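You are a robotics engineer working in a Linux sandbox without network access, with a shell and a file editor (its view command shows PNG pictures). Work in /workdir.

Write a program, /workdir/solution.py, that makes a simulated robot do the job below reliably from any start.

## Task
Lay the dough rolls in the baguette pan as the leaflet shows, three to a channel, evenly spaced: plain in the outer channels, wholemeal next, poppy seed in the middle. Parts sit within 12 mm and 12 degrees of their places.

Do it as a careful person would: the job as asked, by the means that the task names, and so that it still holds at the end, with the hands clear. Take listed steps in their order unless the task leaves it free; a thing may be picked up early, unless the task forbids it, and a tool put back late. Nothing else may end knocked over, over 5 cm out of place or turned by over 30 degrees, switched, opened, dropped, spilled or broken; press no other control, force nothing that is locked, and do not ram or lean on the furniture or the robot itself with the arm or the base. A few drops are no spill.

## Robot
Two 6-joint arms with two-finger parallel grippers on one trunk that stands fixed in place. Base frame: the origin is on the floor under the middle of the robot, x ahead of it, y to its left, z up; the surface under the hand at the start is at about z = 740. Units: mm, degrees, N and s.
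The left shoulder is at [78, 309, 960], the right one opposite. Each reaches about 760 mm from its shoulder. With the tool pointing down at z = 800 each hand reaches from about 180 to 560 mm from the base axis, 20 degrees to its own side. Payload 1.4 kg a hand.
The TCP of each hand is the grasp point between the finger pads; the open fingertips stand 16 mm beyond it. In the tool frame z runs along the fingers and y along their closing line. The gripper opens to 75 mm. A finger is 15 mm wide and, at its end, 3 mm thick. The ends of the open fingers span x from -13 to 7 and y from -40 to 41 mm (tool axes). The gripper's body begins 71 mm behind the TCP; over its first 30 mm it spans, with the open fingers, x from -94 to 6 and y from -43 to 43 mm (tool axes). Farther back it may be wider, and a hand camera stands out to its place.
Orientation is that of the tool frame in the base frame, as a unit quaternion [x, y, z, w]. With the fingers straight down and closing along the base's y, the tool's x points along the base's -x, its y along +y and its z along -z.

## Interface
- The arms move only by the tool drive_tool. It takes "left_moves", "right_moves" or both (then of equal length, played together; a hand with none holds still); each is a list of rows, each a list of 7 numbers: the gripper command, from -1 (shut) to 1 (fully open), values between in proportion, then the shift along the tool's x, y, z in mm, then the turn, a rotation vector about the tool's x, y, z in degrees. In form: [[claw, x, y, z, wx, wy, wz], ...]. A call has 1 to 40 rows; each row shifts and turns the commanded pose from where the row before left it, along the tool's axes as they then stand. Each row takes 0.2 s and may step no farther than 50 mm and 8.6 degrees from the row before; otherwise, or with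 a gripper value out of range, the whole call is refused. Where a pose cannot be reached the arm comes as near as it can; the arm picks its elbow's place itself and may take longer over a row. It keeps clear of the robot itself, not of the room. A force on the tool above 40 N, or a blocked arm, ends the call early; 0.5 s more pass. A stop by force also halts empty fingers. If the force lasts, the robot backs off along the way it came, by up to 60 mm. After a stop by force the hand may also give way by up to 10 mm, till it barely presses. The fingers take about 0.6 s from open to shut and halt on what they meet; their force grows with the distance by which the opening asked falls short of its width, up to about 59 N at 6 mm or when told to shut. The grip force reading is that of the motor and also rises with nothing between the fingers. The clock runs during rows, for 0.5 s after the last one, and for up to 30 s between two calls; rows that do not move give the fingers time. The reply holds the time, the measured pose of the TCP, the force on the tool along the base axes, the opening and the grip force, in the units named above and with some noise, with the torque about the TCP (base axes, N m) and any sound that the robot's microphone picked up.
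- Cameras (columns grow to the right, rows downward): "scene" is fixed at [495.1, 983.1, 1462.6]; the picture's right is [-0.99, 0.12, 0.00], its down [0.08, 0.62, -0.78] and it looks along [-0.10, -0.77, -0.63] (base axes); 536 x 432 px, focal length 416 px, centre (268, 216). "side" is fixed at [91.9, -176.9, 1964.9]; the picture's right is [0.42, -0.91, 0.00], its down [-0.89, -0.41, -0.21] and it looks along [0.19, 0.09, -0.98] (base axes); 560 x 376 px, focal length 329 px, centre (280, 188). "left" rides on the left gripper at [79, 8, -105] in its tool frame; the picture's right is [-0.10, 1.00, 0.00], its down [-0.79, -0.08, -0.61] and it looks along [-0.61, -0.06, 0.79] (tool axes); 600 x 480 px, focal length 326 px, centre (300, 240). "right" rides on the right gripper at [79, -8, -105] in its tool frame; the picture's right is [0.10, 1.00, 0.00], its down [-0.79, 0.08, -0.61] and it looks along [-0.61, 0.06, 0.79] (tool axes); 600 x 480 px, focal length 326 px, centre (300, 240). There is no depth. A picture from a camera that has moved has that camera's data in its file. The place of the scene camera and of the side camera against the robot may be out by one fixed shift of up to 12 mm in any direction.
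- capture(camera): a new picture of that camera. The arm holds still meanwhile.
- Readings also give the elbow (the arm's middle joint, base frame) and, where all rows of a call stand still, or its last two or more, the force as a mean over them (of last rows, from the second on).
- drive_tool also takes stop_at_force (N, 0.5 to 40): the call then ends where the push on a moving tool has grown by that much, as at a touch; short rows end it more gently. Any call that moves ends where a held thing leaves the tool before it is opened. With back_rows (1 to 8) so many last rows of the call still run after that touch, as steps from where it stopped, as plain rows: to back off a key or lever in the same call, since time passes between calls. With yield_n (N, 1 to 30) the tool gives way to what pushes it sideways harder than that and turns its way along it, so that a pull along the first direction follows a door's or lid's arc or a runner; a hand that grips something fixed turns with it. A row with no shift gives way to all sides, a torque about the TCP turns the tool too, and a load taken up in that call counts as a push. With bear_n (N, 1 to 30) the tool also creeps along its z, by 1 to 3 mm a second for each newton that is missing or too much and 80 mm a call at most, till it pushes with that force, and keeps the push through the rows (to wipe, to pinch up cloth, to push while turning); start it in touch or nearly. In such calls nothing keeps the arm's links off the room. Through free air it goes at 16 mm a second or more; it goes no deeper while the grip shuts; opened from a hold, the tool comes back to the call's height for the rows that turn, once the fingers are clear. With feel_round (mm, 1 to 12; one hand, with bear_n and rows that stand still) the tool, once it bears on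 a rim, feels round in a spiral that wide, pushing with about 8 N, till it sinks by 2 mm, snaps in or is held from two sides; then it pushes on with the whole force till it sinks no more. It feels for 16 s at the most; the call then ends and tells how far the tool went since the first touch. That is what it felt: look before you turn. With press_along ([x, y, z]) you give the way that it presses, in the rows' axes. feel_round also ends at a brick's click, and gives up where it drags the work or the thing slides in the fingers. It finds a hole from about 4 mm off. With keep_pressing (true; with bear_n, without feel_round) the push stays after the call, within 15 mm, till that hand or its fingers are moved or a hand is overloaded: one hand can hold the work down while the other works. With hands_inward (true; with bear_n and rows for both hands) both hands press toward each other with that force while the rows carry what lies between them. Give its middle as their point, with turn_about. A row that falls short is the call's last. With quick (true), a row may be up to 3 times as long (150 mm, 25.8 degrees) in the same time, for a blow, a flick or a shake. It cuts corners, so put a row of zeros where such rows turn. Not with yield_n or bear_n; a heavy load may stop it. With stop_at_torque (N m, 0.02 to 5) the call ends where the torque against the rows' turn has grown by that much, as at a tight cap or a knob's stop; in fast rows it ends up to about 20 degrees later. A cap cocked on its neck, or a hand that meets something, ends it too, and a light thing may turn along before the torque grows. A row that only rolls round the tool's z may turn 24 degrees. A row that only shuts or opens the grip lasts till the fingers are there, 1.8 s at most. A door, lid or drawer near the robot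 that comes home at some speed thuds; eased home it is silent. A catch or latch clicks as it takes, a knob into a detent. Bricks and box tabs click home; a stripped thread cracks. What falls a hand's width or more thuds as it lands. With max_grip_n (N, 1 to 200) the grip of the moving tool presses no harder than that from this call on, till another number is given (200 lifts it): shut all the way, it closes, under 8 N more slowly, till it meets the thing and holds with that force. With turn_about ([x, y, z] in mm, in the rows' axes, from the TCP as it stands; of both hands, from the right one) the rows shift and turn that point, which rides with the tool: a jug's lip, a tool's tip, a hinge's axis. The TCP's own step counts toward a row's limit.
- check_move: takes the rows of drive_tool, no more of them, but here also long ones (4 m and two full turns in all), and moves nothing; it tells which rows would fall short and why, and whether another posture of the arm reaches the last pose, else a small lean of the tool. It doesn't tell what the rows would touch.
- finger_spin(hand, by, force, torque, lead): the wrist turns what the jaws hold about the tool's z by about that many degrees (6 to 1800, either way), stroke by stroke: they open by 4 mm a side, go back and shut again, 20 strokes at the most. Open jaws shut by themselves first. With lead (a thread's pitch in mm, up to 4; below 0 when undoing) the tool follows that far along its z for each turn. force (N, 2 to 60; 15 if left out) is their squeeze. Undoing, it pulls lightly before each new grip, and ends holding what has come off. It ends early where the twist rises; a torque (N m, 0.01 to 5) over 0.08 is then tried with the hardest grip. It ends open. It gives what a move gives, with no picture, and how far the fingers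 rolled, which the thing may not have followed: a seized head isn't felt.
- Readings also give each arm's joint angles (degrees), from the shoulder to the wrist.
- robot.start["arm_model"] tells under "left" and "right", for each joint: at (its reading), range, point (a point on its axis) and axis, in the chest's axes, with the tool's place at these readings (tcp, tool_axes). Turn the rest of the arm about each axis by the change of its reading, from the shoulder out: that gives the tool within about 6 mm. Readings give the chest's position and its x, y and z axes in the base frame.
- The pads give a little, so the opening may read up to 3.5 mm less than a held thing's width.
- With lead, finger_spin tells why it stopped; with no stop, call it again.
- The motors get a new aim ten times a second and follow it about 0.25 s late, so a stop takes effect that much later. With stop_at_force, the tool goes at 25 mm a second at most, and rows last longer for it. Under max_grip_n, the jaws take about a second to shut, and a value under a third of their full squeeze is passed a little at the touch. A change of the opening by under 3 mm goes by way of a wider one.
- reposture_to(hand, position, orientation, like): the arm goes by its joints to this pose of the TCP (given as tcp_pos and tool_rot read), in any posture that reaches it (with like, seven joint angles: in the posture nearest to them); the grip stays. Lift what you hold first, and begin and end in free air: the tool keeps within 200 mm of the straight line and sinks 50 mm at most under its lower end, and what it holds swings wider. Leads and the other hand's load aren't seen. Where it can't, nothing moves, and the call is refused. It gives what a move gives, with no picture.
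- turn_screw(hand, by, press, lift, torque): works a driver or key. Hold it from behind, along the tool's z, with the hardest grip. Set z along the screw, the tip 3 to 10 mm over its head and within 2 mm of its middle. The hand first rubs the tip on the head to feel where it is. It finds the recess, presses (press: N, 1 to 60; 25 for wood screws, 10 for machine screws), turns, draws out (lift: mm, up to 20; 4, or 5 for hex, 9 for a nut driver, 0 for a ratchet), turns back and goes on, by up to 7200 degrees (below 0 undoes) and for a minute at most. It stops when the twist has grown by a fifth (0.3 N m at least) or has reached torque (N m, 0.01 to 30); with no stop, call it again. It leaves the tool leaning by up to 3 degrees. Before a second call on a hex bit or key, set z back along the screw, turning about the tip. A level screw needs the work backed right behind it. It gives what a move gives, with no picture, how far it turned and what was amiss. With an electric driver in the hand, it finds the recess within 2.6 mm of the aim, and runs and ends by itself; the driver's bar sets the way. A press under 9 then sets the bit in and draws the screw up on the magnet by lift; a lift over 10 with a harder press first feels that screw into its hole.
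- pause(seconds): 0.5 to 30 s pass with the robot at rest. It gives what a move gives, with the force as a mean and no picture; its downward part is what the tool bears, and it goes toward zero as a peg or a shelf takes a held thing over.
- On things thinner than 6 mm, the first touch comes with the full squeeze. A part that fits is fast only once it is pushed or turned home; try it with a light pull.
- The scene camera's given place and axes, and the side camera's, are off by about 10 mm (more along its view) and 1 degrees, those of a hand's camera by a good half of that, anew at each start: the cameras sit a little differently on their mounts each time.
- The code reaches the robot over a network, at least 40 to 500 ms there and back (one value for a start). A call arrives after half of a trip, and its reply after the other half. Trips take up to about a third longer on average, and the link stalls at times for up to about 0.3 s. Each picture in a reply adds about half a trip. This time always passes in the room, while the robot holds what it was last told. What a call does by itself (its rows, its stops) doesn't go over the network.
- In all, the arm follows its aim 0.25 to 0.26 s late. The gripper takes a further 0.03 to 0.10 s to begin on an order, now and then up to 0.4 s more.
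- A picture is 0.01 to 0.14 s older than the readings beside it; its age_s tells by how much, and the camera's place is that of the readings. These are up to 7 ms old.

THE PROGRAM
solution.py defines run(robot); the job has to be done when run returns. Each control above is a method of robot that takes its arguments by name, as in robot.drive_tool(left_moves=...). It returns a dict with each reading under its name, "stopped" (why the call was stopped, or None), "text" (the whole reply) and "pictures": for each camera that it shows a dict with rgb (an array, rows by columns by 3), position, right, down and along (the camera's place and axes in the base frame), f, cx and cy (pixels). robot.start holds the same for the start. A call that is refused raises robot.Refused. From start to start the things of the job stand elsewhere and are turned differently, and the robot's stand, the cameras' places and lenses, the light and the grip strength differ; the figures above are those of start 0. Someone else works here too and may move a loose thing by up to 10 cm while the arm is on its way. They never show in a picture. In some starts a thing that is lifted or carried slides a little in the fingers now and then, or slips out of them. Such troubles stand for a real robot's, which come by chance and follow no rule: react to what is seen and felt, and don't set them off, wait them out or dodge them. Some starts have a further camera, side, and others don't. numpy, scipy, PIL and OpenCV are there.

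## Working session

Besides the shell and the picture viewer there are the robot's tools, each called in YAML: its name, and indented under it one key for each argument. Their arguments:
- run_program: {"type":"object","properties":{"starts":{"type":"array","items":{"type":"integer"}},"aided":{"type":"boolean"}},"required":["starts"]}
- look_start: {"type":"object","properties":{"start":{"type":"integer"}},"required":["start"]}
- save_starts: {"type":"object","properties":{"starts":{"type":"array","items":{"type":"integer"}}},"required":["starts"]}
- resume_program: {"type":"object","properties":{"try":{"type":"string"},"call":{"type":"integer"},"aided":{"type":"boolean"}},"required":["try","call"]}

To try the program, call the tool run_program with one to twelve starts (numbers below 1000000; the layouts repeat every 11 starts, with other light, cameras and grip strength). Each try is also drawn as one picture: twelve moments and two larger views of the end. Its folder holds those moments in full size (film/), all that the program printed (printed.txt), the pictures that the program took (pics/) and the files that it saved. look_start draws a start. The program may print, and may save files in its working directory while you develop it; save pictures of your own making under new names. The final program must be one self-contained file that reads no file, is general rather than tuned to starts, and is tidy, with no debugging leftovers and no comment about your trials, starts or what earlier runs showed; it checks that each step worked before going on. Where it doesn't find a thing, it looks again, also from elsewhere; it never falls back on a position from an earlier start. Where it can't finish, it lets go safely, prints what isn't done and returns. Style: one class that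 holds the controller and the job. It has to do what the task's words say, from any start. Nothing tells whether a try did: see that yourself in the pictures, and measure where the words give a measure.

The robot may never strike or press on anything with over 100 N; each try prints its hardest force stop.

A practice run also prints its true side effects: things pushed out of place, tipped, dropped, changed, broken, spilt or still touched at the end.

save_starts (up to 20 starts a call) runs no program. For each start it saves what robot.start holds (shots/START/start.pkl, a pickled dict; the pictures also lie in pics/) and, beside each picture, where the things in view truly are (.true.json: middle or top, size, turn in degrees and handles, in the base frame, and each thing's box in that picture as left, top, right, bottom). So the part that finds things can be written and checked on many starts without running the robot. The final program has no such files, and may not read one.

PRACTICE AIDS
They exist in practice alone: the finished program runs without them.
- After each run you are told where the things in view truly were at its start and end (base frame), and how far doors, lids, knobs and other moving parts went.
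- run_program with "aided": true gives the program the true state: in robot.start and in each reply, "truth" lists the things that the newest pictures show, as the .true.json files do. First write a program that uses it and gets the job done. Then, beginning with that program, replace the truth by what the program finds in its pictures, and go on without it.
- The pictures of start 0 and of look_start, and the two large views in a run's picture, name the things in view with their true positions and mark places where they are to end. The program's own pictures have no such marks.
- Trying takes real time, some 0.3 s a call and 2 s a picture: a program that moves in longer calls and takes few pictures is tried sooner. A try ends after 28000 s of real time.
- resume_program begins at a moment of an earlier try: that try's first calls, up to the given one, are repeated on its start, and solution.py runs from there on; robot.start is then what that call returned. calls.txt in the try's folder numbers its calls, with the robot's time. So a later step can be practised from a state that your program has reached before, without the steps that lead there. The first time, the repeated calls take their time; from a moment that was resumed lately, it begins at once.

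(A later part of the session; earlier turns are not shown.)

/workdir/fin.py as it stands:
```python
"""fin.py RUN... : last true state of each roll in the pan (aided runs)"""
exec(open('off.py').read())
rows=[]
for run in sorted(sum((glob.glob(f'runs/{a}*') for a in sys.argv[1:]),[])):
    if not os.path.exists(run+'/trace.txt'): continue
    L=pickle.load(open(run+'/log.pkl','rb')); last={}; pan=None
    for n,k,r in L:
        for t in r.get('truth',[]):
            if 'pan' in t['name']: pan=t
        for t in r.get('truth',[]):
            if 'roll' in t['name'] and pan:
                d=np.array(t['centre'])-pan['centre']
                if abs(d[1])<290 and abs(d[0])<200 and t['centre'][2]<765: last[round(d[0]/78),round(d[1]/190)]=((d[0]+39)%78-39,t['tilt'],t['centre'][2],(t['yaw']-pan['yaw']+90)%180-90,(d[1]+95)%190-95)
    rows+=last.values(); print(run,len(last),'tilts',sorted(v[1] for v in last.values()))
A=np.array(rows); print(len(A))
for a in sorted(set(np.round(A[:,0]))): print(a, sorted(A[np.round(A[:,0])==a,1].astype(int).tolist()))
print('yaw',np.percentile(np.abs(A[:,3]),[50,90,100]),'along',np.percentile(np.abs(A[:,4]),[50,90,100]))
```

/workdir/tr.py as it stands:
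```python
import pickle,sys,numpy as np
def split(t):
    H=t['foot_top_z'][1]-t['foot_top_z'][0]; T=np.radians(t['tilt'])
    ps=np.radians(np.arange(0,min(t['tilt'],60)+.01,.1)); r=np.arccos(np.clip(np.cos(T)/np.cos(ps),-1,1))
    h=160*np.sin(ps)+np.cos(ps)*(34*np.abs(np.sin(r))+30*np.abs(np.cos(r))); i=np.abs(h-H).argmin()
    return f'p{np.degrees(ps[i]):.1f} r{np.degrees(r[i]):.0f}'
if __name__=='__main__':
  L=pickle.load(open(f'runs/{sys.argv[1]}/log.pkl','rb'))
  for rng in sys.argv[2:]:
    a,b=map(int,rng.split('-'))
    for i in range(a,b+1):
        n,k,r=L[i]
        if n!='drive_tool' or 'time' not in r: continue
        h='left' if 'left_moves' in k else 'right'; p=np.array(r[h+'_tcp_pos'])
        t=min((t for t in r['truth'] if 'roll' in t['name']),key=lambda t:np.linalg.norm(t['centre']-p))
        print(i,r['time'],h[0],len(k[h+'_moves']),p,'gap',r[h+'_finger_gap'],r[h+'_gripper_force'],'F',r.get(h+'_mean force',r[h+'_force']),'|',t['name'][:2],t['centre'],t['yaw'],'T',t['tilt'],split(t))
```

run_program:
  starts: [54,69,70,74,76,77]
  aided: true

```text
start 54: the program ran to its end; ended at 1309 s after 625 calls; force stops 0; side effects: none; picture: runs/041_start54/film.png
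truly, at the start (base frame, mm): five channel baguette pan middle [430.0, -55.0, 757.0], turned -90.0 degrees; plain dough roll middle [241.0, 423.0, 767.0], turned 79.0 degrees; poppy seed dough roll middle [323.0, 364.0, 767.0], turned -92.0 degrees; wholemeal dough roll middle [382.0, 367.0, 767.0], turned -90.0 degrees; plain dough roll middle [440.0, 369.0, 767.0], turned -90.0 degrees; wholemeal dough roll middle [669.0, 421.0, 767.0], turned -96.0 degrees; wholemeal dough roll middle [767.0, 439.0, 756.0], turned 100.0 degrees; plain dough roll middle [583.0, 349.0, 767.0], turned 110.0 degrees; poppy seed dough roll middle [763.0, 244.0, 759.0], turned 159.0 degrees; wholemeal dough roll middle [278.0, -504.0, 767.0], turned -88.0 degrees; plain dough roll middle [337.0, -500.0, 767.0], turned -87.0 degrees; plain dough roll middle [395.0, -495.0, 767.0], turned -91.0 degrees; poppy seed dough roll middle [774.0, -457.0, 752.0], turned 118.0 degrees; wholemeal dough roll middle [463.0, -462.0, 767.0], turned 79.0 degrees; plain dough roll middle [576.0, -476.0, 767.0], turned 88.0 degrees; wholemeal dough roll middle [630.0, -496.0, 767.0], turned -89.0 degrees
truly, at the end (base frame, mm): five channel baguette pan middle [430.0, -55.0, 757.0], turned -90.0 degrees; plain dough roll middle [273.0, -54.0, 761.0], turned -90.0 degrees; poppy seed dough roll middle [428.0, 135.0, 761.0], turned -92.0 degrees; wholemeal dough roll middle [506.0, 137.0, 761.0], turned -92.0 degrees; plain dough roll middle [275.0, 136.0, 761.0], turned 89.0 degrees; wholemeal dough roll middle [351.0, -52.0, 761.0], turned -90.0 degrees; wholemeal dough roll middle [350.0, 136.0, 761.0], turned -91.0 degrees; plain dough roll middle [587.0, 135.0, 761.0], turned 87.0 degrees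; poppy seed dough roll middle [429.0, -50.0, 761.0], turned -91.0 degrees; wholemeal dough roll middle [351.0, -245.0, 761.0], turned -91.0 degrees; plain dough roll middle [273.0, -244.0, 761.0], turned -91.0 degrees; plain dough roll middle [584.0, -243.0, 761.0], turned -93.0 degrees; poppy seed dough roll middle [431.0, -245.0, 761.0], turned 89.0 degrees; wholemeal dough roll middle [506.0, -56.0, 761.0], turned -92.0 degrees; plain dough roll middle [584.0, -53.0, 761.0], turned -93.0 degrees; wholemeal dough roll middle [509.0, -245.0, 761.0], turned 88.0 degrees
All rolls lie in their places.

start 69: the program ran to its end; ended at 1132 s after 585 calls; force stops 0; side effects: none; picture: runs/041_start69/film.png
truly, at the start (base frame, mm): five channel baguette pan middle [330.0, 45.0, 757.0], turned -90.0 degrees; plain dough roll middle [159.0, 507.0, 767.0], turned -88.0 degrees; poppy seed dough roll middle [217.0, 506.0, 767.0], turned -91.0 degrees; wholemeal dough roll middle [276.0, 512.0, 767.0], turned -88.0 degrees; plain dough roll middle [334.0, 515.0, 767.0], turned -88.0 degrees; wholemeal dough roll middle [666.0, 326.0, 756.0], turned 14.0 degrees; wholemeal dough roll middle [683.0, 465.0, 755.0], turned 98.0 degrees; plain dough roll middle [448.0, 519.0, 767.0], turned -48.0 degrees; poppy seed dough roll middle [569.0, 512.0, 767.0], turned -89.0 degrees; wholemeal dough roll middle [195.0, -386.0, 767.0], turned -94.0 degrees; plain dough roll middle [253.0, -387.0, 767.0], turned -93.0 degrees; plain dough roll middle [312.0, -388.0, 767.0], turned -96.0 degrees; poppy seed dough roll middle [363.0, -459.0, 767.0], turned 87.0 degrees; wholemeal dough roll middle [429.0, -396.0, 767.0], turned -95.0 degrees; plain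 dough roll middle [527.0, -463.0, 767.0], turned 33.0 degrees; wholemeal dough roll middle [675.0, -294.0, 755.0], turned 127.0 degrees
truly, at the end (base frame, mm): five channel baguette pan middle [358.0, 47.0, 757.0], turned -90.0 degrees; plain dough roll middle [203.0, 49.0, 761.0], turned 86.0 degrees; poppy seed dough roll middle [360.0, 49.0, 761.0], turned 89.0 degrees; wholemeal dough roll middle [434.0, 237.0, 761.0], turned -92.0 degrees; plain dough roll middle [203.0, 241.0, 761.0], turned 90.0 degrees; wholemeal dough roll middle [279.0, 50.0, 761.0], turned -91.0 degrees; wholemeal dough roll middle [278.0, 238.0, 761.0], turned -91.0 degrees; plain dough roll middle [515.0, 238.0, 761.0], turned 87.0 degrees; poppy seed dough roll middle [359.0, 239.0, 761.0], turned 89.0 degrees; wholemeal dough roll middle [435.0, 45.0, 761.0], turned -92.0 degrees; plain dough roll middle [202.0, -143.0, 761.0], turned -91.0 degrees; plain dough roll middle [515.0, 48.0, 761.0], turned 90.0 degrees; poppy seed dough roll middle [360.0, -141.0, 761.0], turned 88.0 degrees; wholemeal dough roll middle [436.0, -140.0, 761.0], turned -91.0 degrees; plain dough roll middle [514.0, -143.0, 761.0], turned -92.0 degrees; wholemeal dough roll middle [280.0, -142.0, 761.0], turned -91.0 degrees
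All rolls lie in their places.

start 70: the program ran to its end; ended at 987 s after 528 calls; force stops 0; side effects: none; picture: runs/041_start70/film.png
truly, at the start (base frame, mm): five channel baguette pan middle [380.0, 45.0, 757.0], turned -90.0 degrees; plain dough roll middle [201.0, 506.0, 767.0], turned -77.0 degrees; poppy seed dough roll middle [284.0, 472.0, 767.0], turned -90.0 degrees; wholemeal dough roll middle [342.0, 478.0, 767.0], turned -88.0 degrees; plain dough roll middle [401.0, 482.0, 767.0], turned -88.0 degrees; wholemeal dough roll middle [459.0, 474.0, 767.0], turned -89.0 degrees; wholemeal dough roll middle [518.0, 480.0, 767.0], turned -90.0 degrees; plain dough roll middle [576.0, 481.0, 767.0], turned -90.0 degrees; poppy seed dough roll middle [706.0, 468.0, 761.0], turned -156.0 degrees; wholemeal dough roll middle [213.0, -381.0, 767.0], turned -91.0 degrees; plain dough roll middle [271.0, -380.0, 767.0], turned -90.0 degrees; plain dough roll middle [330.0, -378.0, 767.0], turned -94.0 degrees; poppy seed dough roll middle [388.0, -385.0, 767.0], turned -94.0 degrees; wholemeal dough roll middle [676.0, -319.0, 755.0], turned 89.0 degrees; plain dough roll middle [506.0, -388.0, 767.0], turned -91.0 degrees; wholemeal dough roll middle [564.0, -392.0, 767.0], turned -92.0 degrees
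truly, at the end (base frame, mm): five channel baguette pan middle [380.0, 45.0, 757.0], turned -90.0 degrees; plain dough roll middle [223.0, 235.0, 761.0], turned -91.0 degrees; poppy seed dough roll middle [379.0, 236.0, 761.0], turned -91.0 degrees; wholemeal dough roll middle [301.0, 236.0, 761.0], turned -91.0 degrees; plain dough roll middle [535.0, 234.0, 761.0], turned -92.0 degrees; wholemeal dough roll middle [459.0, 48.0, 761.0], turned 89.0 degrees; wholemeal dough roll middle [457.0, 237.0, 761.0], turned -92.0 degrees; plain dough roll middle [537.0, 46.0, 761.0], turned 90.0 degrees; poppy seed dough roll middle [381.0, 47.0, 761.0], turned 90.0 degrees; wholemeal dough roll middle [301.0, -146.0, 761.0], turned -91.0 degrees; plain dough roll middle [223.0, -145.0, 761.0], turned -90.0 degrees; plain dough roll middle [226.0, 41.0, 761.0], turned 87.0 degrees; poppy seed dough roll middle [379.0, -144.0, 761.0], turned -91.0 degrees; wholemeal dough roll middle [303.0, 45.0, 761.0], turned 89.0 degrees; plain dough roll middle [537.0, -144.0, 761.0], turned 88.0 degrees; wholemeal dough roll middle [459.0, -147.0, 761.0], turned 89.0 degrees
All rolls lie in their places.

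start 74: the program ran to its end; ended at 1359 s after 707 calls; force stops 0; side effects: none; picture: runs/041_start74/film.png
truly, at the start (base frame, mm): five channel baguette pan middle [430.0, 95.0, 757.0], turned -90.0 degrees; plain dough roll middle [261.0, 525.0, 767.0], turned 79.0 degrees; poppy seed dough roll middle [339.0, 500.0, 767.0], turned -88.0 degrees; wholemeal dough roll middle [397.0, 538.0, 767.0], turned -91.0 degrees; plain dough roll middle [459.0, 524.0, 767.0], turned -91.0 degrees; wholemeal dough roll middle [514.0, 528.0, 767.0], turned -92.0 degrees; wholemeal dough roll middle [763.0, 471.0, 756.0], turned 106.0 degrees; plain dough roll middle [631.0, 529.0, 767.0], turned -92.0 degrees; poppy seed dough roll middle [689.0, 525.0, 767.0], turned -92.0 degrees; wholemeal dough roll middle [275.0, -364.0, 767.0], turned -92.0 degrees; plain dough roll middle [334.0, -363.0, 767.0], turned -91.0 degrees; plain dough roll middle [393.0, -362.0, 767.0], turned -95.0 degrees; poppy seed dough roll middle [702.0, -423.0, 767.0], turned -75.0 degrees; wholemeal dough roll middle [509.0, -415.0, 767.0], turned 90.0 degrees; plain dough roll middle [568.0, -375.0, 767.0], turned -92.0 degrees; wholemeal dough roll middle [618.0, -446.0, 767.0], turned 91.0 degrees
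truly, at the end (base frame, mm): five channel baguette pan middle [430.0, 95.0, 757.0], turned -90.0 degrees; plain dough roll middle [275.0, 285.0, 761.0], turned 88.0 degrees; poppy seed dough roll middle [431.0, 97.0, 761.0], turned 90.0 degrees; wholemeal dough roll middle [507.0, 287.0, 761.0], turned -91.0 degrees; plain dough roll middle [584.0, 98.0, 761.0], turned -93.0 degrees; wholemeal dough roll middle [509.0, 95.0, 761.0], turned 89.0 degrees; wholemeal dough roll middle [351.0, 284.0, 761.0], turned -92.0 degrees; plain dough roll middle [587.0, 282.0, 761.0], turned -89.0 degrees; poppy seed dough roll middle [431.0, 286.0, 761.0], turned 89.0 degrees; wholemeal dough roll middle [506.0, -93.0, 761.0], turned -91.0 degrees; plain dough roll middle [275.0, -95.0, 761.0], turned 90.0 degrees; plain dough roll middle [275.0, 96.0, 761.0], turned 89.0 degrees; poppy seed dough roll middle [428.0, -95.0, 761.0], turned -92.0 degrees; wholemeal dough roll middle [353.0, -95.0, 761.0], turned 89.0 degrees; plain dough roll middle [585.0, -95.0, 761.0], turned -91.0 degrees; wholemeal dough roll middle [351.0, 91.0, 761.0], turned -91.0 degrees
All rolls lie in their places.

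start 76: the program ran to its end; ended at 1451 s after 832 calls; force stops 0; side effects: none; picture: runs/041_start76/film.png
truly, at the start (base frame, mm): five channel baguette pan middle [430.0, -55.0, 757.0], turned -90.0 degrees; plain dough roll middle [241.0, 423.0, 767.0], turned 79.0 degrees; poppy seed dough roll middle [323.0, 364.0, 767.0], turned -92.0 degrees; wholemeal dough roll middle [382.0, 367.0, 767.0], turned -90.0 degrees; plain dough roll middle [440.0, 369.0, 767.0], turned -90.0 degrees; wholemeal dough roll middle [669.0, 421.0, 767.0], turned -96.0 degrees; wholemeal dough roll middle [767.0, 439.0, 756.0], turned 100.0 degrees; plain dough roll middle [583.0, 349.0, 767.0], turned 110.0 degrees; poppy seed dough roll middle [763.0, 244.0, 759.0], turned 159.0 degrees; wholemeal dough roll middle [278.0, -504.0, 767.0], turned -88.0 degrees; plain dough roll middle [337.0, -500.0, 767.0], turned -87.0 degrees; plain dough roll middle [395.0, -495.0, 767.0], turned -91.0 degrees; poppy seed dough roll middle [774.0, -457.0, 752.0], turned 118.0 degrees; wholemeal dough roll middle [463.0, -462.0, 767.0], turned 79.0 degrees; plain dough roll middle [576.0, -476.0, 767.0], turned 88.0 degrees; wholemeal dough roll middle [630.0, -496.0, 767.0], turned -89.0 degrees
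truly, at the end (base frame, mm): five channel baguette pan middle [429.0, -55.0, 757.0], turned -90.0 degrees; plain dough roll middle [272.0, -54.0, 761.0], turned -90.0 degrees; poppy seed dough roll middle [427.0, 133.0, 761.0], turned -93.0 degrees; wholemeal dough roll middle [505.0, 133.0, 761.0], turned -92.0 degrees; plain dough roll middle [274.0, 135.0, 761.0], turned 89.0 degrees; wholemeal dough roll middle [352.0, 133.0, 761.0], turned 89.0 degrees; wholemeal dough roll middle [352.0, -53.0, 761.0], turned 90.0 degrees; plain dough roll middle [587.0, 134.0, 761.0], turned 87.0 degrees; poppy seed dough roll middle [431.0, -53.0, 761.0], turned 89.0 degrees; wholemeal dough roll middle [351.0, -243.0, 761.0], turned -90.0 degrees; plain dough roll middle [273.0, -245.0, 761.0], turned -90.0 degrees; plain dough roll middle [584.0, -245.0, 761.0], turned -93.0 degrees; poppy seed dough roll middle [429.0, -245.0, 761.0], turned -89.0 degrees; wholemeal dough roll middle [506.0, -58.0, 761.0], turned -90.0 degrees; plain dough roll middle [584.0, -55.0, 761.0], turned -92.0 degrees; wholemeal dough roll middle [509.0, -245.0, 761.0], turned 89.0 degrees
All rolls lie in their places.

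start 77: the program ran to its end; ended at 814 s after 457 calls; force stops 0; side effects: none; picture: runs/041_start77/film.png
truly, at the start (base frame, mm): five channel baguette pan middle [380.0, -5.0, 757.0], turned -90.0 degrees; plain dough roll middle [238.0, 413.0, 767.0], turned -86.0 degrees; poppy seed dough roll middle [296.0, 414.0, 767.0], turned -88.0 degrees; wholemeal dough roll middle [354.0, 422.0, 767.0], turned -86.0 degrees; plain dough roll middle [413.0, 427.0, 767.0], turned -86.0 degrees; wholemeal dough roll middle [727.0, 319.0, 756.0], turned 67.0 degrees; wholemeal dough roll middle [494.0, 397.0, 767.0], turned 72.0 degrees; plain dough roll middle [588.0, 433.0, 767.0], turned -88.0 degrees; poppy seed dough roll middle [664.0, 514.0, 767.0], turned -65.0 degrees; wholemeal dough roll middle [220.0, -440.0, 767.0], turned 84.0 degrees; plain dough roll middle [284.0, -427.0, 767.0], turned -92.0 degrees; plain dough roll middle [343.0, -427.0, 767.0], turned -95.0 degrees; poppy seed dough roll middle [401.0, -435.0, 767.0], turned -96.0 degrees; wholemeal dough roll middle [460.0, -433.0, 767.0], turned -94.0 degrees; plain dough roll middle [518.0, -442.0, 767.0], turned -92.0 degrees; wholemeal dough roll middle [654.0, -407.0, 767.0], turned -51.0 degrees
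truly, at the end (base frame, mm): five channel baguette pan middle [380.0, -5.0, 757.0], turned -90.0 degrees; plain dough roll middle [223.0, -4.0, 761.0], turned -91.0 degrees; poppy seed dough roll middle [381.0, -4.0, 761.0], turned 89.0 degrees; wholemeal dough roll middle [301.0, 183.0, 761.0], turned -92.0 degrees; plain dough roll middle [223.0, 187.0, 761.0], turned -92.0 degrees; wholemeal dough roll middle [303.0, -4.0, 761.0], turned 90.0 degrees; wholemeal dough roll middle [459.0, 183.0, 761.0], turned 88.0 degrees; plain dough roll middle [538.0, 183.0, 761.0], turned 87.0 degrees; poppy seed dough roll middle [379.0, 183.0, 761.0], turned -93.0 degrees; wholemeal dough roll middle [459.0, -195.0, 761.0], turned 88.0 degrees; plain dough roll middle [223.0, -193.0, 761.0], turned -91.0 degrees; plain dough roll middle [537.0, -6.0, 761.0], turned 88.0 degrees; poppy seed dough roll middle [379.0, -193.0, 761.0], turned -92.0 degrees; wholemeal dough roll middle [459.0, -8.0, 761.0], turned 89.0 degrees; plain dough roll middle [534.0, -191.0, 761.0], turned -92.0 degrees; wholemeal dough roll middle [301.0, -194.0, 761.0], turned -90.0 degrees
All rolls lie in their places.
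```

```bash
cd /workdir && cat build.sh && python3 fin.py 041 | grep "runs\|yaw" | head -120
```

```text
#!/bin/bash
cd /workdir/src; cat $(for f in $(cat order); do echo $f.py; done) > ../final.py; cd ..
if [ "$1" = final ]; then cp final.py solution.py; else cat final.py src/dev.py $1 > solution.py; fi
python3 -c "import ast;ast.parse(open('solution.py').read())"
runs/041_start54 15 tilts [2, 2, 2, 2, 3, 3, 3, 3, 3, 3, 4, 5, 5, 6, 7]
runs/041_start69 15 tilts [2, 3, 3, 3, 4, 4, 4, 4, 4, 5, 5, 6, 7, 8, 9]
runs/041_start70 15 tilts [2, 2, 3, 3, 3, 4, 4, 5, 5, 6, 6, 6, 7, 9, 10]
runs/041_start74 15 tilts [2, 2, 3, 3, 3, 3, 4, 4, 5, 6, 7, 7, 8, 8, 21]
runs/041_start76 15 tilts [2, 2, 2, 2, 2, 3, 3, 3, 3, 4, 4, 5, 6, 8, 8]
runs/041_start77 15 tilts [2, 2, 2, 2, 2, 3, 3, 3, 3, 3, 4, 4, 4, 5, 9]
yaw [1. 3. 4.] along [1. 3. 5.]
```

```bash
cd /workdir && ls && wc -l src/*.py && ls runs | tail -20
```

```text
arm.py
build.sh
cal.py
cal2.py
cal3.py
cam.py
cam2.py
cam3.py
cam4.py
cam5.py
cams7.pkl
col.pkl
crop.png
crop.py
crop2.png
d1.py
d2.py
d3.py
db.py
dr.npy
dr.py
dr.txt
dr2.py
drl.txt
ds2.py
dsc.py
dv.py
e1.py
e20.py
e21.py
e22.py
e23.py
e24.py
e25.py
e26.py
e27.py
e28.py
e29.py
e30.py
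e31.py
e32.py
e33.py
e34.py
e35.py
e36.py
e37.py
e38.py
e39.py
e40.py
e41.py
e42.py
e43.py
e44.py
e45.py
e46.py
e47.py
e48.py
e49.py
e50.py
e51.py
e52.py
e53.py
e54.py
e55.py
e56.py
e57.py
e58.py
ed.py
ev.py
ev2.py
ev3.py
ev_018_start0.pkl
ev_018_start5.pkl
exp10.py
exp11.py
exp12.py
exp13.py
exp14.py
exp15.py
exp6.py
exp7.py
exp8.py
exp9.py
eyes.pkl
fb.py
fb2.py
fin.py
final.py
fits.pkl
gp.py
gp2.py
hist.py
hp.py
hz.py
inview.py
jd.py
k1.py
k2.py
k3.py
kd.pkl
kd.py
kd2.py
lag.py
lag2.py
lag3.py
lag4.py
lag5.py
lay.png
lay.py
ld.py
lk.py
m.py
mos.py
mv.py
nm.py
o1.txt
o2.txt
off.py
old
pc.py
pf.py
pf2.py
pics
pk.py
pv.py
rd.py
rel.py
rel2.py
replay.py
rf.pkl
rf.py
rp.py
runs
sb.py
seat.py
seat2.py
seat3.py
see.py
shots
slides.py
sm.py
snap.py
snapfn.py
solution.py
sq.py
sq2.npy
sq2.py
sq3.py
src
st1.py
st2.py
st3.py
st4.py
start0
stats.pkl
stats0.pkl
stats6.pkl
sv.py
sv10.py
sv11.py
sv2.py
sv3.py
sv4.py
sv5.py
sv6.py
sv7.py
sv8.py
sv9.py
t_a.py
t_b.py
t_b2.py
t_c.py
t_c2.py
t_d.py
t_e.py
t_f.py
t_fing.py
t_g.py
t_h.py
t_leaf.py
t_p.py
t_p2.py
t_p3.py
t_plat.py
t_q.py
t_s.py
t_shape.py
t_sl.py
t_top.py
tcp.py
te.py
te2.py
te3.py
te4.py
te5.py
te6.py
te7.py
te_023_start1.pkl
te_023_start3.pkl
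te_025_start12.pkl
te_025_start17.pkl
te_025_start19.pkl
te_025_start21.pkl
te_029_start29.pkl
te_029_start32.pkl
te_031_start1.pkl
te_031_start5.pkl
te_031_start7.pkl
tk.py
tr.py
un.py
v
var1.py
var2.py
vw.py
where.py
x14.py
x15.py
z.py
z2.py
zs.py
   149 src/c1.py
   434 src/c2.py
   149 src/c3.py
   105 src/c4.py
   214 src/c5.py
   286 src/c6.py
   111 src/dev.py
    86 src/edge.py
   206 src/find.py
   127 src/geo.py
    11 src/log.py
   121 src/plan.py
   108 src/shapes.py
    76 src/vis.py
  2183 total
038_start47
038_start48
038_start49
038_start52
038_start53
039_start56
039_start57
039_start58
039_start61
039_start62
039_start65
040_start58
040_start62
040_start65
041_start54
041_start69
041_start70
041_start74
041_start76
041_start77
```

```bash
cd /workdir && cat fin.py; python3 fin.py 041 | grep -A20 start74 | head -40; cat sm.py
```

```text
"""fin.py RUN... : last true state of each roll in the pan (aided runs)"""
exec(open('off.py').read())
rows=[]
for run in sorted(sum((glob.glob(f'runs/{a}*') for a in sys.argv[1:]),[])):
    if not os.path.exists(run+'/trace.txt'): continue
    L=pickle.load(open(run+'/log.pkl','rb')); last={}; pan=None
    for n,k,r in L:
        for t in r.get('truth',[]):
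            if 'pan' in t['name']: pan=t
        for t in r.get('truth',[]):
            if 'roll' in t['name'] and pan:
                d=np.array(t['centre'])-pan['centre']
                if abs(d[1])<290 and abs(d[0])<200 and t['centre'][2]<765: last[round(d[0]/78),round(d[1]/190)]=((d[0]+39)%78-39,t['tilt'],t['centre'][2],(t['yaw']-pan['yaw']+90)%180-90,(d[1]+95)%190-95)
    rows+=last.values(); print(run,len(last),'tilts',sorted(v[1] for v in last.values()))
A=np.array(rows); print(len(A))
for a in sorted(set(np.round(A[:,0]))): print(a, sorted(A[np.round(A[:,0])==a,1].astype(int).tolist()))
print('yaw',np.percentile(np.abs(A[:,3]),[50,90,100]),'along',np.percentile(np.abs(A[:,4]),[50,90,100]))
runs/041_start74 15 tilts [2, 2, 3, 3, 3, 3, 4, 4, 5, 6, 7, 7, 8, 8, 21]
runs/041_start76 15 tilts [2, 2, 2, 2, 2, 3, 3, 3, 3, 4, 4, 5, 6, 8, 8]
runs/041_start77 15 tilts [2, 2, 2, 2, 2, 3, 3, 3, 3, 3, 4, 4, 4, 5, 9]
90
-2.0 [2, 2, 2, 2, 3, 3, 3, 3, 5, 5, 5, 5, 5, 6]
-1.0 [2, 2, 2, 2, 2, 2, 2, 3, 3, 3, 3, 3, 3, 3, 3, 3, 4, 4, 4, 4, 4, 4, 5, 5, 6, 6, 7, 7, 8, 9]
0.0 [2, 3, 4, 4, 4, 4, 8]
1.0 [2, 2, 2, 2, 2, 3, 3, 3, 3, 3, 3, 3, 3, 3, 4, 4, 4, 4, 4, 5, 6, 6, 6, 7, 7, 8, 8, 8, 9, 9, 10, 21]
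2.0 [2, 2, 3, 3, 5, 6, 7]
yaw [1. 3. 4.] along [1. 3. 5.]
"""sm.py RUN... : outcome of runs"""
import pickle,sys,glob,re,numpy as np
from tr import split
for run in sorted(sum((glob.glob(f'runs/{a}*') for a in sys.argv[1:]),[])):
    T=open(run+'/trace.txt').read().split('\n'); print('==',run,T[-2][:18],'plans',sum('PLAN' in l for l in T),'studies',sum('STUDY' in l for l in T),'seeks',sum(' seek' in l for l in T),'forget',sum('forget' in l for l in T),open(run+'/printed.txt').read().strip()[-200:])
    out=[]
    for l in T:
        l=re.sub(r'\s+',' ',l).replace('[ ','[').replace('. ',' ').replace('.]',']')
        l=re.sub(r'^ ?[\d.]+ (c\d+) p\d+',r'\1',l); l=re.sub(r' \(\d+s\)','',l)
        if re.search('PLAN',l) and re.search('board|try[1-9]',l) or re.search('STOP|SOUND|REFUSED|forget|ease False|pick False|no step|Error|map |slid',l): out.append(l[:170].replace('; the commanded pose is now the measured one',''))
    print('\n'.join(out[:45]))
```

```bash
cd /workdir && cat src/c1.py src/c6.py
```

```text
def spreads(mm, degrees):
    return np.r_[np.broadcast_to(mm, 3), np.broadcast_to(degrees, 3) * DEG]


def joint_loads(joints):
    """The pull of gravity on each joint, about 1 with the arm stretched out level."""
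    _, shoulder, elbow, wrist, yaw, roll = np.moveaxis(joints, -1, 0)
    hand = np.sin(shoulder + elbow + wrist) * np.cos(yaw)
    fore = 0.7 * np.sin(shoulder + elbow - 0.24) + 0.3 * hand
    return np.stack([0 * yaw, 0.5 * np.sin(shoulder) + 0.5 * fore, fore, hand, np.sin(yaw), 0 * roll], -1)


def joint_play(joints):
    """How far friction holds each joint behind its aim."""
    return JOINT_PLAY + LOADED_PLAY * np.abs(joint_loads(joints))


def joint_errors(joints, errors):
    return errors[..., OFFSET, :] + errors[..., FLEX, :] * joint_loads(joints) + errors[..., DRIFT, :]


def foot_error(hand, errors):
    shoulder = SHOULDER * [1, SIDES[hand], 1]
    return shift(*shoulder) @ pose_from(errors[..., FOOT, :]) @ shift(*-shoulder)


def true_tool(hand, joints, errors):
    return foot_error(hand, errors) @ forward(hand, joints + joint_errors(joints, errors))


# An arm's errors: its joints' offsets, their flex under load, what changes with posture, how the whole arm
# stands, and how the camera sits on its mount.
OFFSET, FLEX, DRIFT, FOOT, MOUNT = range(5)
ARM_MEANS = np.array([[0] * 6, [0, 0.65, 0.6, 0.85, -0.7, 0], [0] * 6, [0, 0, 0, 0, -0.8, 0], [0] * 6]) * DEG
ARM_SPREADS = np.array([np.array([0.8, 1.6, 1.2, 2.1, 2.1, 2.4]) * DEG,
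                        np.array([0.01, 0.9, 0.7, 0.5, 0.3, 0.01]) * DEG,
                        np.array([0.22, 0.2, 0.28, 0.3, 0.24, 0.28]) * DEG,
                        spreads([11, 3, 2], [0.2, 0.9, 0.25]),
                        spreads(5.0, 0.5)])
# A perturbation of each of them in turn, after a first row of none.
NUDGES = np.eye(ARM_SPREADS.size + 1)[:, 1:].reshape(-1, *ARM_SPREADS.shape) * 1e-4
RIGHTING_TRIES, MOST_TRIES, MOST_LOOKS, MOST_SEARCHES, MOST_STEPS = 10, 14, 5, 80, 320
EDGE_NOISE = {"pan": 2.0, "board": 2.5, "fingers": 4.0, "poppy": 1.8, "plain": 1.2, "wholemeal": 1.2}


class Baker:
    """Both arms' controller, and the job of filling the pan."""

    def __init__(self, robot):
        self.robot = robot
        self.reply = robot.start
        self.rng = np.random.default_rng(0)
        self.mean, self.cov, self.free_blocks = np.zeros((0, 6)), np.zeros((0, 0)), []
        self.pan, self.leaflet, self.boards, self.rolls = None, None, {}, []
        self.lost, self.unseen, self.searches, self.last_view = [], np.ones(len(SPOTS)), 0, None
        self.arms = {}
        for hand in SIDES:
            joints = read_joints(hand, robot.start)
            self.arms[hand] = SimpleNamespace(
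                aim=joints, heading=np.zeros(6), gap=75.0, held=None, slips=0, seen_at=joints,
                mount=np.linalg.inv(read_pose(hand, robot.start)) @ view_of(robot.start["pictures"][hand]).eye,
                blocks=list(map(self.new_block, ARM_MEANS, ARM_SPREADS)))
            self.arms[hand].fingers = SimpleNamespace(kind="fingers", block=self.arms[hand].blocks[MOUNT])
            self.trust_readings(hand)
            self.arms[hand].open_view = self.view_from(hand, robot.start["pictures"][hand])

    # ---- What is known: one joint Gaussian over the arms' errors and the poses of all things, six numbers a block.

    def new_block(self, values, spread):
        if not self.free_blocks:
            self.free_blocks.append(len(self.mean))
            self.mean, self.cov = np.pad(self.mean, ((0, 1), (0, 0))), np.pad(self.cov, (0, 6))
        block = self.free_blocks.pop()
        self.set_block(block, values, spread)
        return block

    def set_block(self, block, values, spread):
        index = np.arange(6) + 6 * block
        self.mean[block] = values
        self.cov[index], self.cov[:, index] = 0, 0
        self.cov[index, index] = np.asarray(spread) ** 2

    def new_thing(self, kind, values, spread, **more):
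        return SimpleNamespace(kind=kind, pieces=pieces_of(kind), block=self.new_block(values, spread), **more)

    def forget(self, thing):
        self.rolls = without(self.rolls, [thing])
        self.free_blocks.append(thing.block)

    def pose_of(self, thing):
        return pose_from(self.mean[thing.block])

    def level_pose(self, roll):
        return pose_from(self.mean[roll.block] * [1, 1, 1, 1, 1, 0])

    def observe(self, rows, values, spread):
        """Takes in that these linear functions of the state have about these values."""
        gain = self.cov @ rows.T @ np.linalg.inv(rows @ self.cov @ rows.T + np.diag(np.square(spread)))
        self.mean = self.mean + (gain @ (values - rows @ self.mean.ravel())).reshape(-1, 6)
        self.cov = self.cov - gain @ rows @ self.cov

    def entries(self, block, entries=range(6)):
        return np.eye(self.mean.size)[6 * block + np.array(entries)]

    def trust_readings(self, hand):
        """Takes in that the tool's position reads right on average over the table."""
        blocks = self.arms[hand].blocks
        joints = inverse(hand, station(hand, *grid([-35, 0, 35], [250, 450]).T, 850, 0, 0))
        tools = true_tool(hand, joints, self.mean[blocks] + NUDGES[:, None])
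        misses = (tools - forward(hand, joints))[..., :3, 3].mean(1)
        rows = (misses[1:] - misses[0]).T / 1e-4 @ np.concatenate([self.entries(block) for block in blocks])
        self.observe(rows, rows @ self.mean.ravel() - misses[0], [1.5] * 3)

    def tool(self, hand, joints=None):
        """Where the tool truly is, now or at other readings of the joints."""
        joints = read_joints(hand, self.reply) if joints is None else joints
        return true_tool(hand, joints, self.mean[self.arms[hand].blocks])

    def joints_for(self, hand, pose):
        """What the joints have to read for the tool to be truly at a pose."""
        errors = self.mean[self.arms[hand].blocks]
        joints = inverse(hand, np.linalg.inv(foot_error(hand, errors)) @ pose)
        return joints - joint_errors(joints - joint_errors(joints, errors), errors)

    def drift(self, hand, joints):
        """Forgets the part of the joints' errors that changes from posture to posture."""
        arm = self.arms[hand]
        moved = np.abs(joints - arm.seen_at)
        keep = np.exp(-moved / (20 * DEG) - moved.max() / (90 * DEG) - 0.03)
        index = np.arange(6) + 6 * arm.blocks[DRIFT]
        self.mean[arm.blocks[DRIFT]] *= keep
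        self.cov[index] *= keep[:, None]
        self.cov[:, index] *= keep
        self.cov[index, index] += ARM_SPREADS[DRIFT] ** 2 * (1 - keep ** 2)
        arm.seen_at = joints

    def heights(self, rolls=()):
        """The height map of the table with the pan, the leaflet behind it, the boards and these rolls."""
        heights, pan = np.full(MAP_SHAPE, TABLE, np.float32), self.pose_of(self.pan)
        stamp(heights, pan, PAN_HALF, lambda x, y: pan_guard(x))
        stamp(heights, self.leaflet @ shift(150), (150, LEAFLET_HALF),
              lambda x, y: np.minimum((x + 150) * LEAFLET_SLOPE, LEAFLET_TOP))
        for board in self.boards.values():
            stamp(heights, self.pose_of(board), BOARD_HALF, lambda x, y: BOARD_TOP)
        for roll in rolls:
            stamp(heights, self.level_pose(roll), (ROLL_HALF, ROLL_WIDE), roll_top)
        return heights

    # ---- Handling rolls.

    def holds(self, hand):
        return 16 < self.reply[hand + "_finger_gap"] < 42

    def carry_out(self, plan):
        hand = plan.hand
        plan.roll.tries += 1
        plan.roll.restings += not plan.place and self.ready(plan.roll) and not self.in_pan(plan.roll)
        if plan.slide:
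            self.loosen(self.boards[hand], spreads([3, 1.5, 0], [0.4, 0, 0]))
        if not self.grasp(plan):
            return
        if plan.tow is not None:
            self.tow(hand, plan.tow)
            return
        self.back_off(hand)
        if self.check_hold(hand):
            self.put(hand, plan.place)

    def tow(self, hand, way):
        """Draws the held roll nearer, with the fingertips lifted over the board's edge on the way."""
        start = self.tool(hand)
        for pose in (shift(z=2 * BOARD_TOP) @ start, shift(z=BOARD_TOP) @ way @ start, way @ start):
            self.line(hand, pose, 10)
        self.let_go(hand)

    def grasp(self, plan):
        """Takes hold of a roll; False, with the hand open and clear, if that did not work."""
        hand, roll, arm = plan.hand, plan.roll, self.arms[plan.hand]
        arm.gap = plan.gap

        def beside(back):
            return self.level_pose(roll) @ plan.grip @ shift(z=-back)

        if not self.travel(hand, self.joints_for(hand, beside(HOVER))):
            return self.withdraw(hand)
        self.look(hand)
        if without([roll], self.rolls):
            return False
        arrived = self.line(hand, beside(32))
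        self.look(hand)
        leeway = max(plan.depth + 3.8, plan.slide / 2, 2)
        if without([roll], self.rolls) or not arrived or not self.ease_to(hand, beside(0), plan.slide, leeway):
            return self.withdraw(hand)
        # Fingers that press hard on the ground would jam as they shut.
        if self.reply[hand + "_force"][Z] > 9:
            self.line(hand, shift(z=1) @ self.tool(hand), 5)
        self.set_gap(hand, 0.0)
        if not self.holds(hand):
            roll.slips += 1
            self.set_gap(hand, plan.gap)
            return self.withdraw(hand, roll)
        x, _, z, yaw, pitch, tilt = values_of(np.linalg.inv(self.tool(hand)) @ self.pose_of(roll))
        self.set_block(roll.block, [x, 0, z, np.round(yaw / np.pi) * np.pi, pitch, tilt],
                       spreads([2, 0.5, 2], [2, 4, 0.01]))
        arm.held, arm.first_gap, arm.taken_at = roll, self.reply[hand + "_finger_gap"], self.tool(hand)
        return True

    def withdraw(self, hand, touched=None):
        self.back_off(hand)
        if touched:
            self.loosen(touched, spreads([5, 5, 1], [5, 1, 0]))
        self.look(hand)
        if touched:
            touched.doubted, touched.looks = True, 0
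        return False

    def loosen(self, thing, spread):
        index = np.arange(6) + 6 * thing.block
        self.cov[index, index] += spread ** 2

    def check_hold(self, hand):
        """Measures how the roll lies in the fingers; False if it has slipped out."""
        arm = self.arms[hand]
        roll = arm.held
        if self.holds(hand):
            self.loosen(roll, spreads([5, 0.2, 2], [0.5, 6, 0]))
            self.look(hand)
            self.feel_tilt(hand)
            return True
        arm.held, arm.slips, roll.looks, roll.slips = None, arm.slips + 1, 0, roll.slips + 1
        self.lose(roll, self.tool(hand)[:3, 3], False)
        rise = TABLE + PAN_RAIL + HOVER - self.tool(hand)[Z, 3]
        if rise > 5:
            self.line(hand, shift(z=rise) @ self.tool(hand))
        self.set_gap(hand, 75.0)
        self.look(hand, search=True)
        return False

    def feel_tilt(self, hand):
        """Doubts the held roll's tilt if the fingers have closed farther than they should on it."""
        arm, gap = self.arms[hand], self.reply[hand + "_finger_gap"]
        roll, hold = arm.held, np.linalg.inv(self.pose_of(arm.held))
        square = abs(hold[X, 3]) < 16 and abs(hold[Z, Y]) < 0.13
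        if square and arm.first_gap < UPRIGHT_GAP and self.tilt_known(roll):
            roll.belief = roll.belief - 12 * (np.abs(wrapped(TILTS - TILTS[roll.belief.argmax()], np.pi)) < 9 * DEG)
            roll.belief = np.maximum(roll.belief, roll.belief.max() - 3)
        elif gap < max(arm.first_gap - 0.55, UPRIGHT_GAP * square) and self.tilt_known(roll):
            roll.belief = tilt_prior(TILTS[roll.belief.argmax()], 9 * DEG, 0.02)

    def release_plan(self, hand, place):
        """Where to let go of the held roll: in its place, else on the board, else where it was taken from.

        One that is held too deep to touch down in its channel goes to the board, to be gripped anew."""
        arm, gap = self.arms[hand], self.reply[hand + "_finger_gap"]
        roll, holds, heights = arm.held, np.linalg.inv(self.pose_of(arm.held))[None], self.obstacles(self.lying())
        for goal in (self.places()[place.number], None) if place and self.tilt_known(roll) else (None,):
            release = self.best_release(hand, holds, gap, *self.targets_for(hand, roll, goal, holds), heights, goal)
            if release and goal and release.drop > 1.2 and roll.restings < 2 and roll.slips < 2:
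                roll.restings += 1
            elif release:
                return release
        return SimpleNamespace(pose=shift(z=4) @ arm.taken_at, place=None)

    def put(self, hand, place):
        """Lays the held roll down, after a last look from just above at how it lies in the fingers."""
        release, seated = self.release_plan(hand, place), False
        for last_chance in (False, False, False, False, True):
            above = release.pose @ shift(z=-40)
            if self.holds(hand) and np.linalg.norm(step_between(self.tool(hand), above)) > 45:
                self.travel(hand, self.joints_for(hand, release.pose @ shift(z=-HOVER)))
            arrived = self.holds(hand) and self.line(hand, above)
            if not self.check_hold(hand):
                return
            anew = self.release_plan(hand, release.place)
            steady = arrived and np.abs(step_between(release.pose, anew.pose)).max() < 12
            if steady or last_chance:
                gap = self.reply[hand + "_finger_gap"]
                down = self.ease_to(hand, (anew if steady else release).pose)
                seated = down and steady and anew.place and self.seat(hand, anew.pose)
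                if down or last_chance or self.reply[hand + "_finger_gap"] < gap - 3:
                    break
                self.unseen += 5 * self.around(release.pose[:3, 3])
                anew = self.release_plan(hand, None)
            release = anew
            self.back_off(hand)
        self.lower(hand)
        self.let_go(hand, seated)

    def lower(self, hand):
        """Takes the held roll straight down if it is still well above what lies under it."""
        x, y, z, yaw, _, _ = values_of(self.tool(hand) @ self.pose_of(self.arms[hand].held))
        height = z - resting(self.heights(self.lying()), x, y, yaw)[0]
        if height > 30 and self.holds(hand):
            self.line(hand, shift(z=6 - height) @ self.tool(hand), 10)

    def seat(self, hand, pose):
        """Rocks the held roll sideways under a light push, so that it sinks to the middle of its channel.

        Let go against one flank, it would roll down that and end up tilted. A bent arm is stiffer and needs less."""
        size = np.interp(read_joints(hand, self.reply)[ELBOW] / DEG, [115, 150], [1, 0.5])
        x, y, _ = self.pose_of(self.pan)[:3, :1] * [0, 3.5, -3.5, 2.5, -2.5, 0]
        return self.drive(hand, self.joints_for(hand, shift(size * x, size * y, size * -5) @ pose), 4)

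    def let_go(self, hand, seated=False):
        """Opens the fingers a little, draws back and looks at how the roll has come to lie."""
        arm = self.arms[hand]
        roll = arm.held
        if not self.holds(hand):
            self.back_off(hand)
            self.check_hold(hand)
            return
        values = values_of(self.tool(hand) @ self.pose_of(roll))
        gap = self.reply[hand + "_finger_gap"]
        if seated:
            self.set_gap(hand, gap + 5)
        arm.gap = gap + OPENING
        self.line(hand, shift(z=3) @ self.tool(hand))
        arm.held, roll.looks, roll.level_odds = None, 0, 0.0
        roll.belief = settled(roll.belief, values[TILT] - TILTS[roll.belief.argmax()], abs(self.tool(hand)[Z, Y]))
        self.mean[roll.block] = values
        if self.in_pan(roll) and not seated and roll.tries < 6:
            roll.belief = tilt_prior(0, 25 * DEG, 0.2)
        z, pitch, _ = self.rest_of(roll)
        self.set_block(roll.block, [*values[:2], z, values[YAW], pitch, TILTS[roll.belief.argmax()]],
                       spreads([3, 3, 1], [3, 1.5, 0.01]))
        self.back_off(hand)
        self.look(hand)

    # ---- The job.

    def make_room(self):
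        """Slides the pan outward a little if its near channel lies too close under the robot for a hand."""
        farthest = self.mean[self.pan.block, X] + MOST_SLIDE
        for _ in range(3):
            way = min(NEAREST_CHANNEL - self.places()[-1].pose[X, 3], farthest - self.mean[self.pan.block, X])
            if way > 5:
                self.slide_pan(self.nearer_hand(self.pose_of(self.pan)), way)

    def slide_pan(self, hand, way):
        """Sets the shut fingers into a channel, pushes the pan along by its flank and measures where it has got to."""
        def fingers_at(across, height):
            return (self.pose_of(self.pan) @ shift(across, 0, height + FINGERTIP)
                    @ pointing_down(-SIDES[hand] * np.pi / 2))

        self.arms[hand].gap = 1.0
        if not self.travel(hand, self.joints_for(hand, fingers_at(5, 20 + HOVER))):
            return
        self.look(hand)
        if self.ease_to(hand, fingers_at(5, 17)):
            moved, height = 0.0, 6.0
            for across in np.arange(25, 130, 7):
                pushed = self.drive(hand, [self.joints_for(hand, fingers_at(across, height))], 4)
                x, _, z, _ = np.linalg.inv(self.pose_of(self.pan)) @ self.tool(hand) @ [0, 0, FINGERTIP, 1]
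                moved = max(x - z - FLANK_FOOT - FINGER_GIVE, 0)
                if not pushed or moved > way - 4 or z > PAN_RAIL or abs(self.reply[hand + "_force"][X]) > 25:
                    break
                # The soft arm lets the fingers ride up the flank.
                height = np.clip(height - 0.6 * (z - 18), -12, height)
            self.mean[self.pan.block, X] += moved
            self.drive(hand, [self.joints_for(hand, fingers_at(10, 26))], 8)
            self.loosen(self.pan, spreads([7, 3, 0], [1, 0, 0]))
        self.back_off(hand)
        for name, (*posture, gap) in product(SIDES, STATIONS[1:3]):
            self.arms[name].gap = gap
            self.travel(name, inverse(name, station(name, *posture)))
            self.look(name)

    def inspect(self):
        """Looks at every place in the pan once more."""
        points = np.array([place.pose[:3, 3] for place in self.places()])
        left = np.ones(len(points))
        for _ in range(7):
            if left.max() < 0.5:
                break
            self.look_from_best(lambda view, eyes: self.sight_quality(view, eyes, points, 65) @ left)
            left *= 1 - self.sight_quality(self.last_view, self.last_view.eye, points, 55)

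    def fill_pan(self):
        """Looks for missing rolls for a while, does what can be done, and ends after an inspection finds no more."""
        inspected, patience = False, 8
        for _ in range(MOST_STEPS):
            step = None if patience and self.missing() else self.next_step()
            if step and step.hand:
                hopes, inspected = self.hopes().sum(), False
                self.carry_out(step)
                patience = 4 * (self.hopes().sum() > hopes)
            elif step:
                self.study(step.roll)
            elif patience and self.missing():
                patience -= 1
                self.seek_rolls()
            elif self.searches < MOST_SEARCHES and self.missing():
                for roll in self.lost if self.searches % 16 == 0 else []:
                    self.suspect(roll)
                self.searches += 1
                self.seek_rolls()
            elif not inspected:
                self.inspect()
                inspected = True
            else:
                break

    def clear_away(self, hand):
        """Lays down a roll that is still in the fingers and takes the hand clear."""
        if self.arms[hand].held:
            self.put(hand, None)
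        self.park(hand)

    def run(self):
        troubles = (self.robot.Refused, ArithmeticError, ValueError)
        try:
            if self.survey():
                self.make_room()
                self.fill_pan()
        except troubles as trouble:
            print("Stopped early:", trouble)
        for hand in sorted(SIDES, key=lambda name: not self.arms[name].held):
            with suppress(*troubles):
                self.clear_away(hand)
        places = self.still_to_do(lenient=True)[1] if self.pan else None
        if places is None:
            print("Not done: the pan was not found.")
        elif places:
            print("Not done: no roll lies right in", ", ".join(
                f"channel {place.channel + 1} at {place.along:.0f} mm" for place in places))
        elif any(roll.tries >= RIGHTING_TRIES for roll in self.rolls):
            print("All rolls lie in their places, but one of them may not be upright.")
        else:
            print("All rolls lie in their places.")


def run(robot):
    Baker(robot).run()
```

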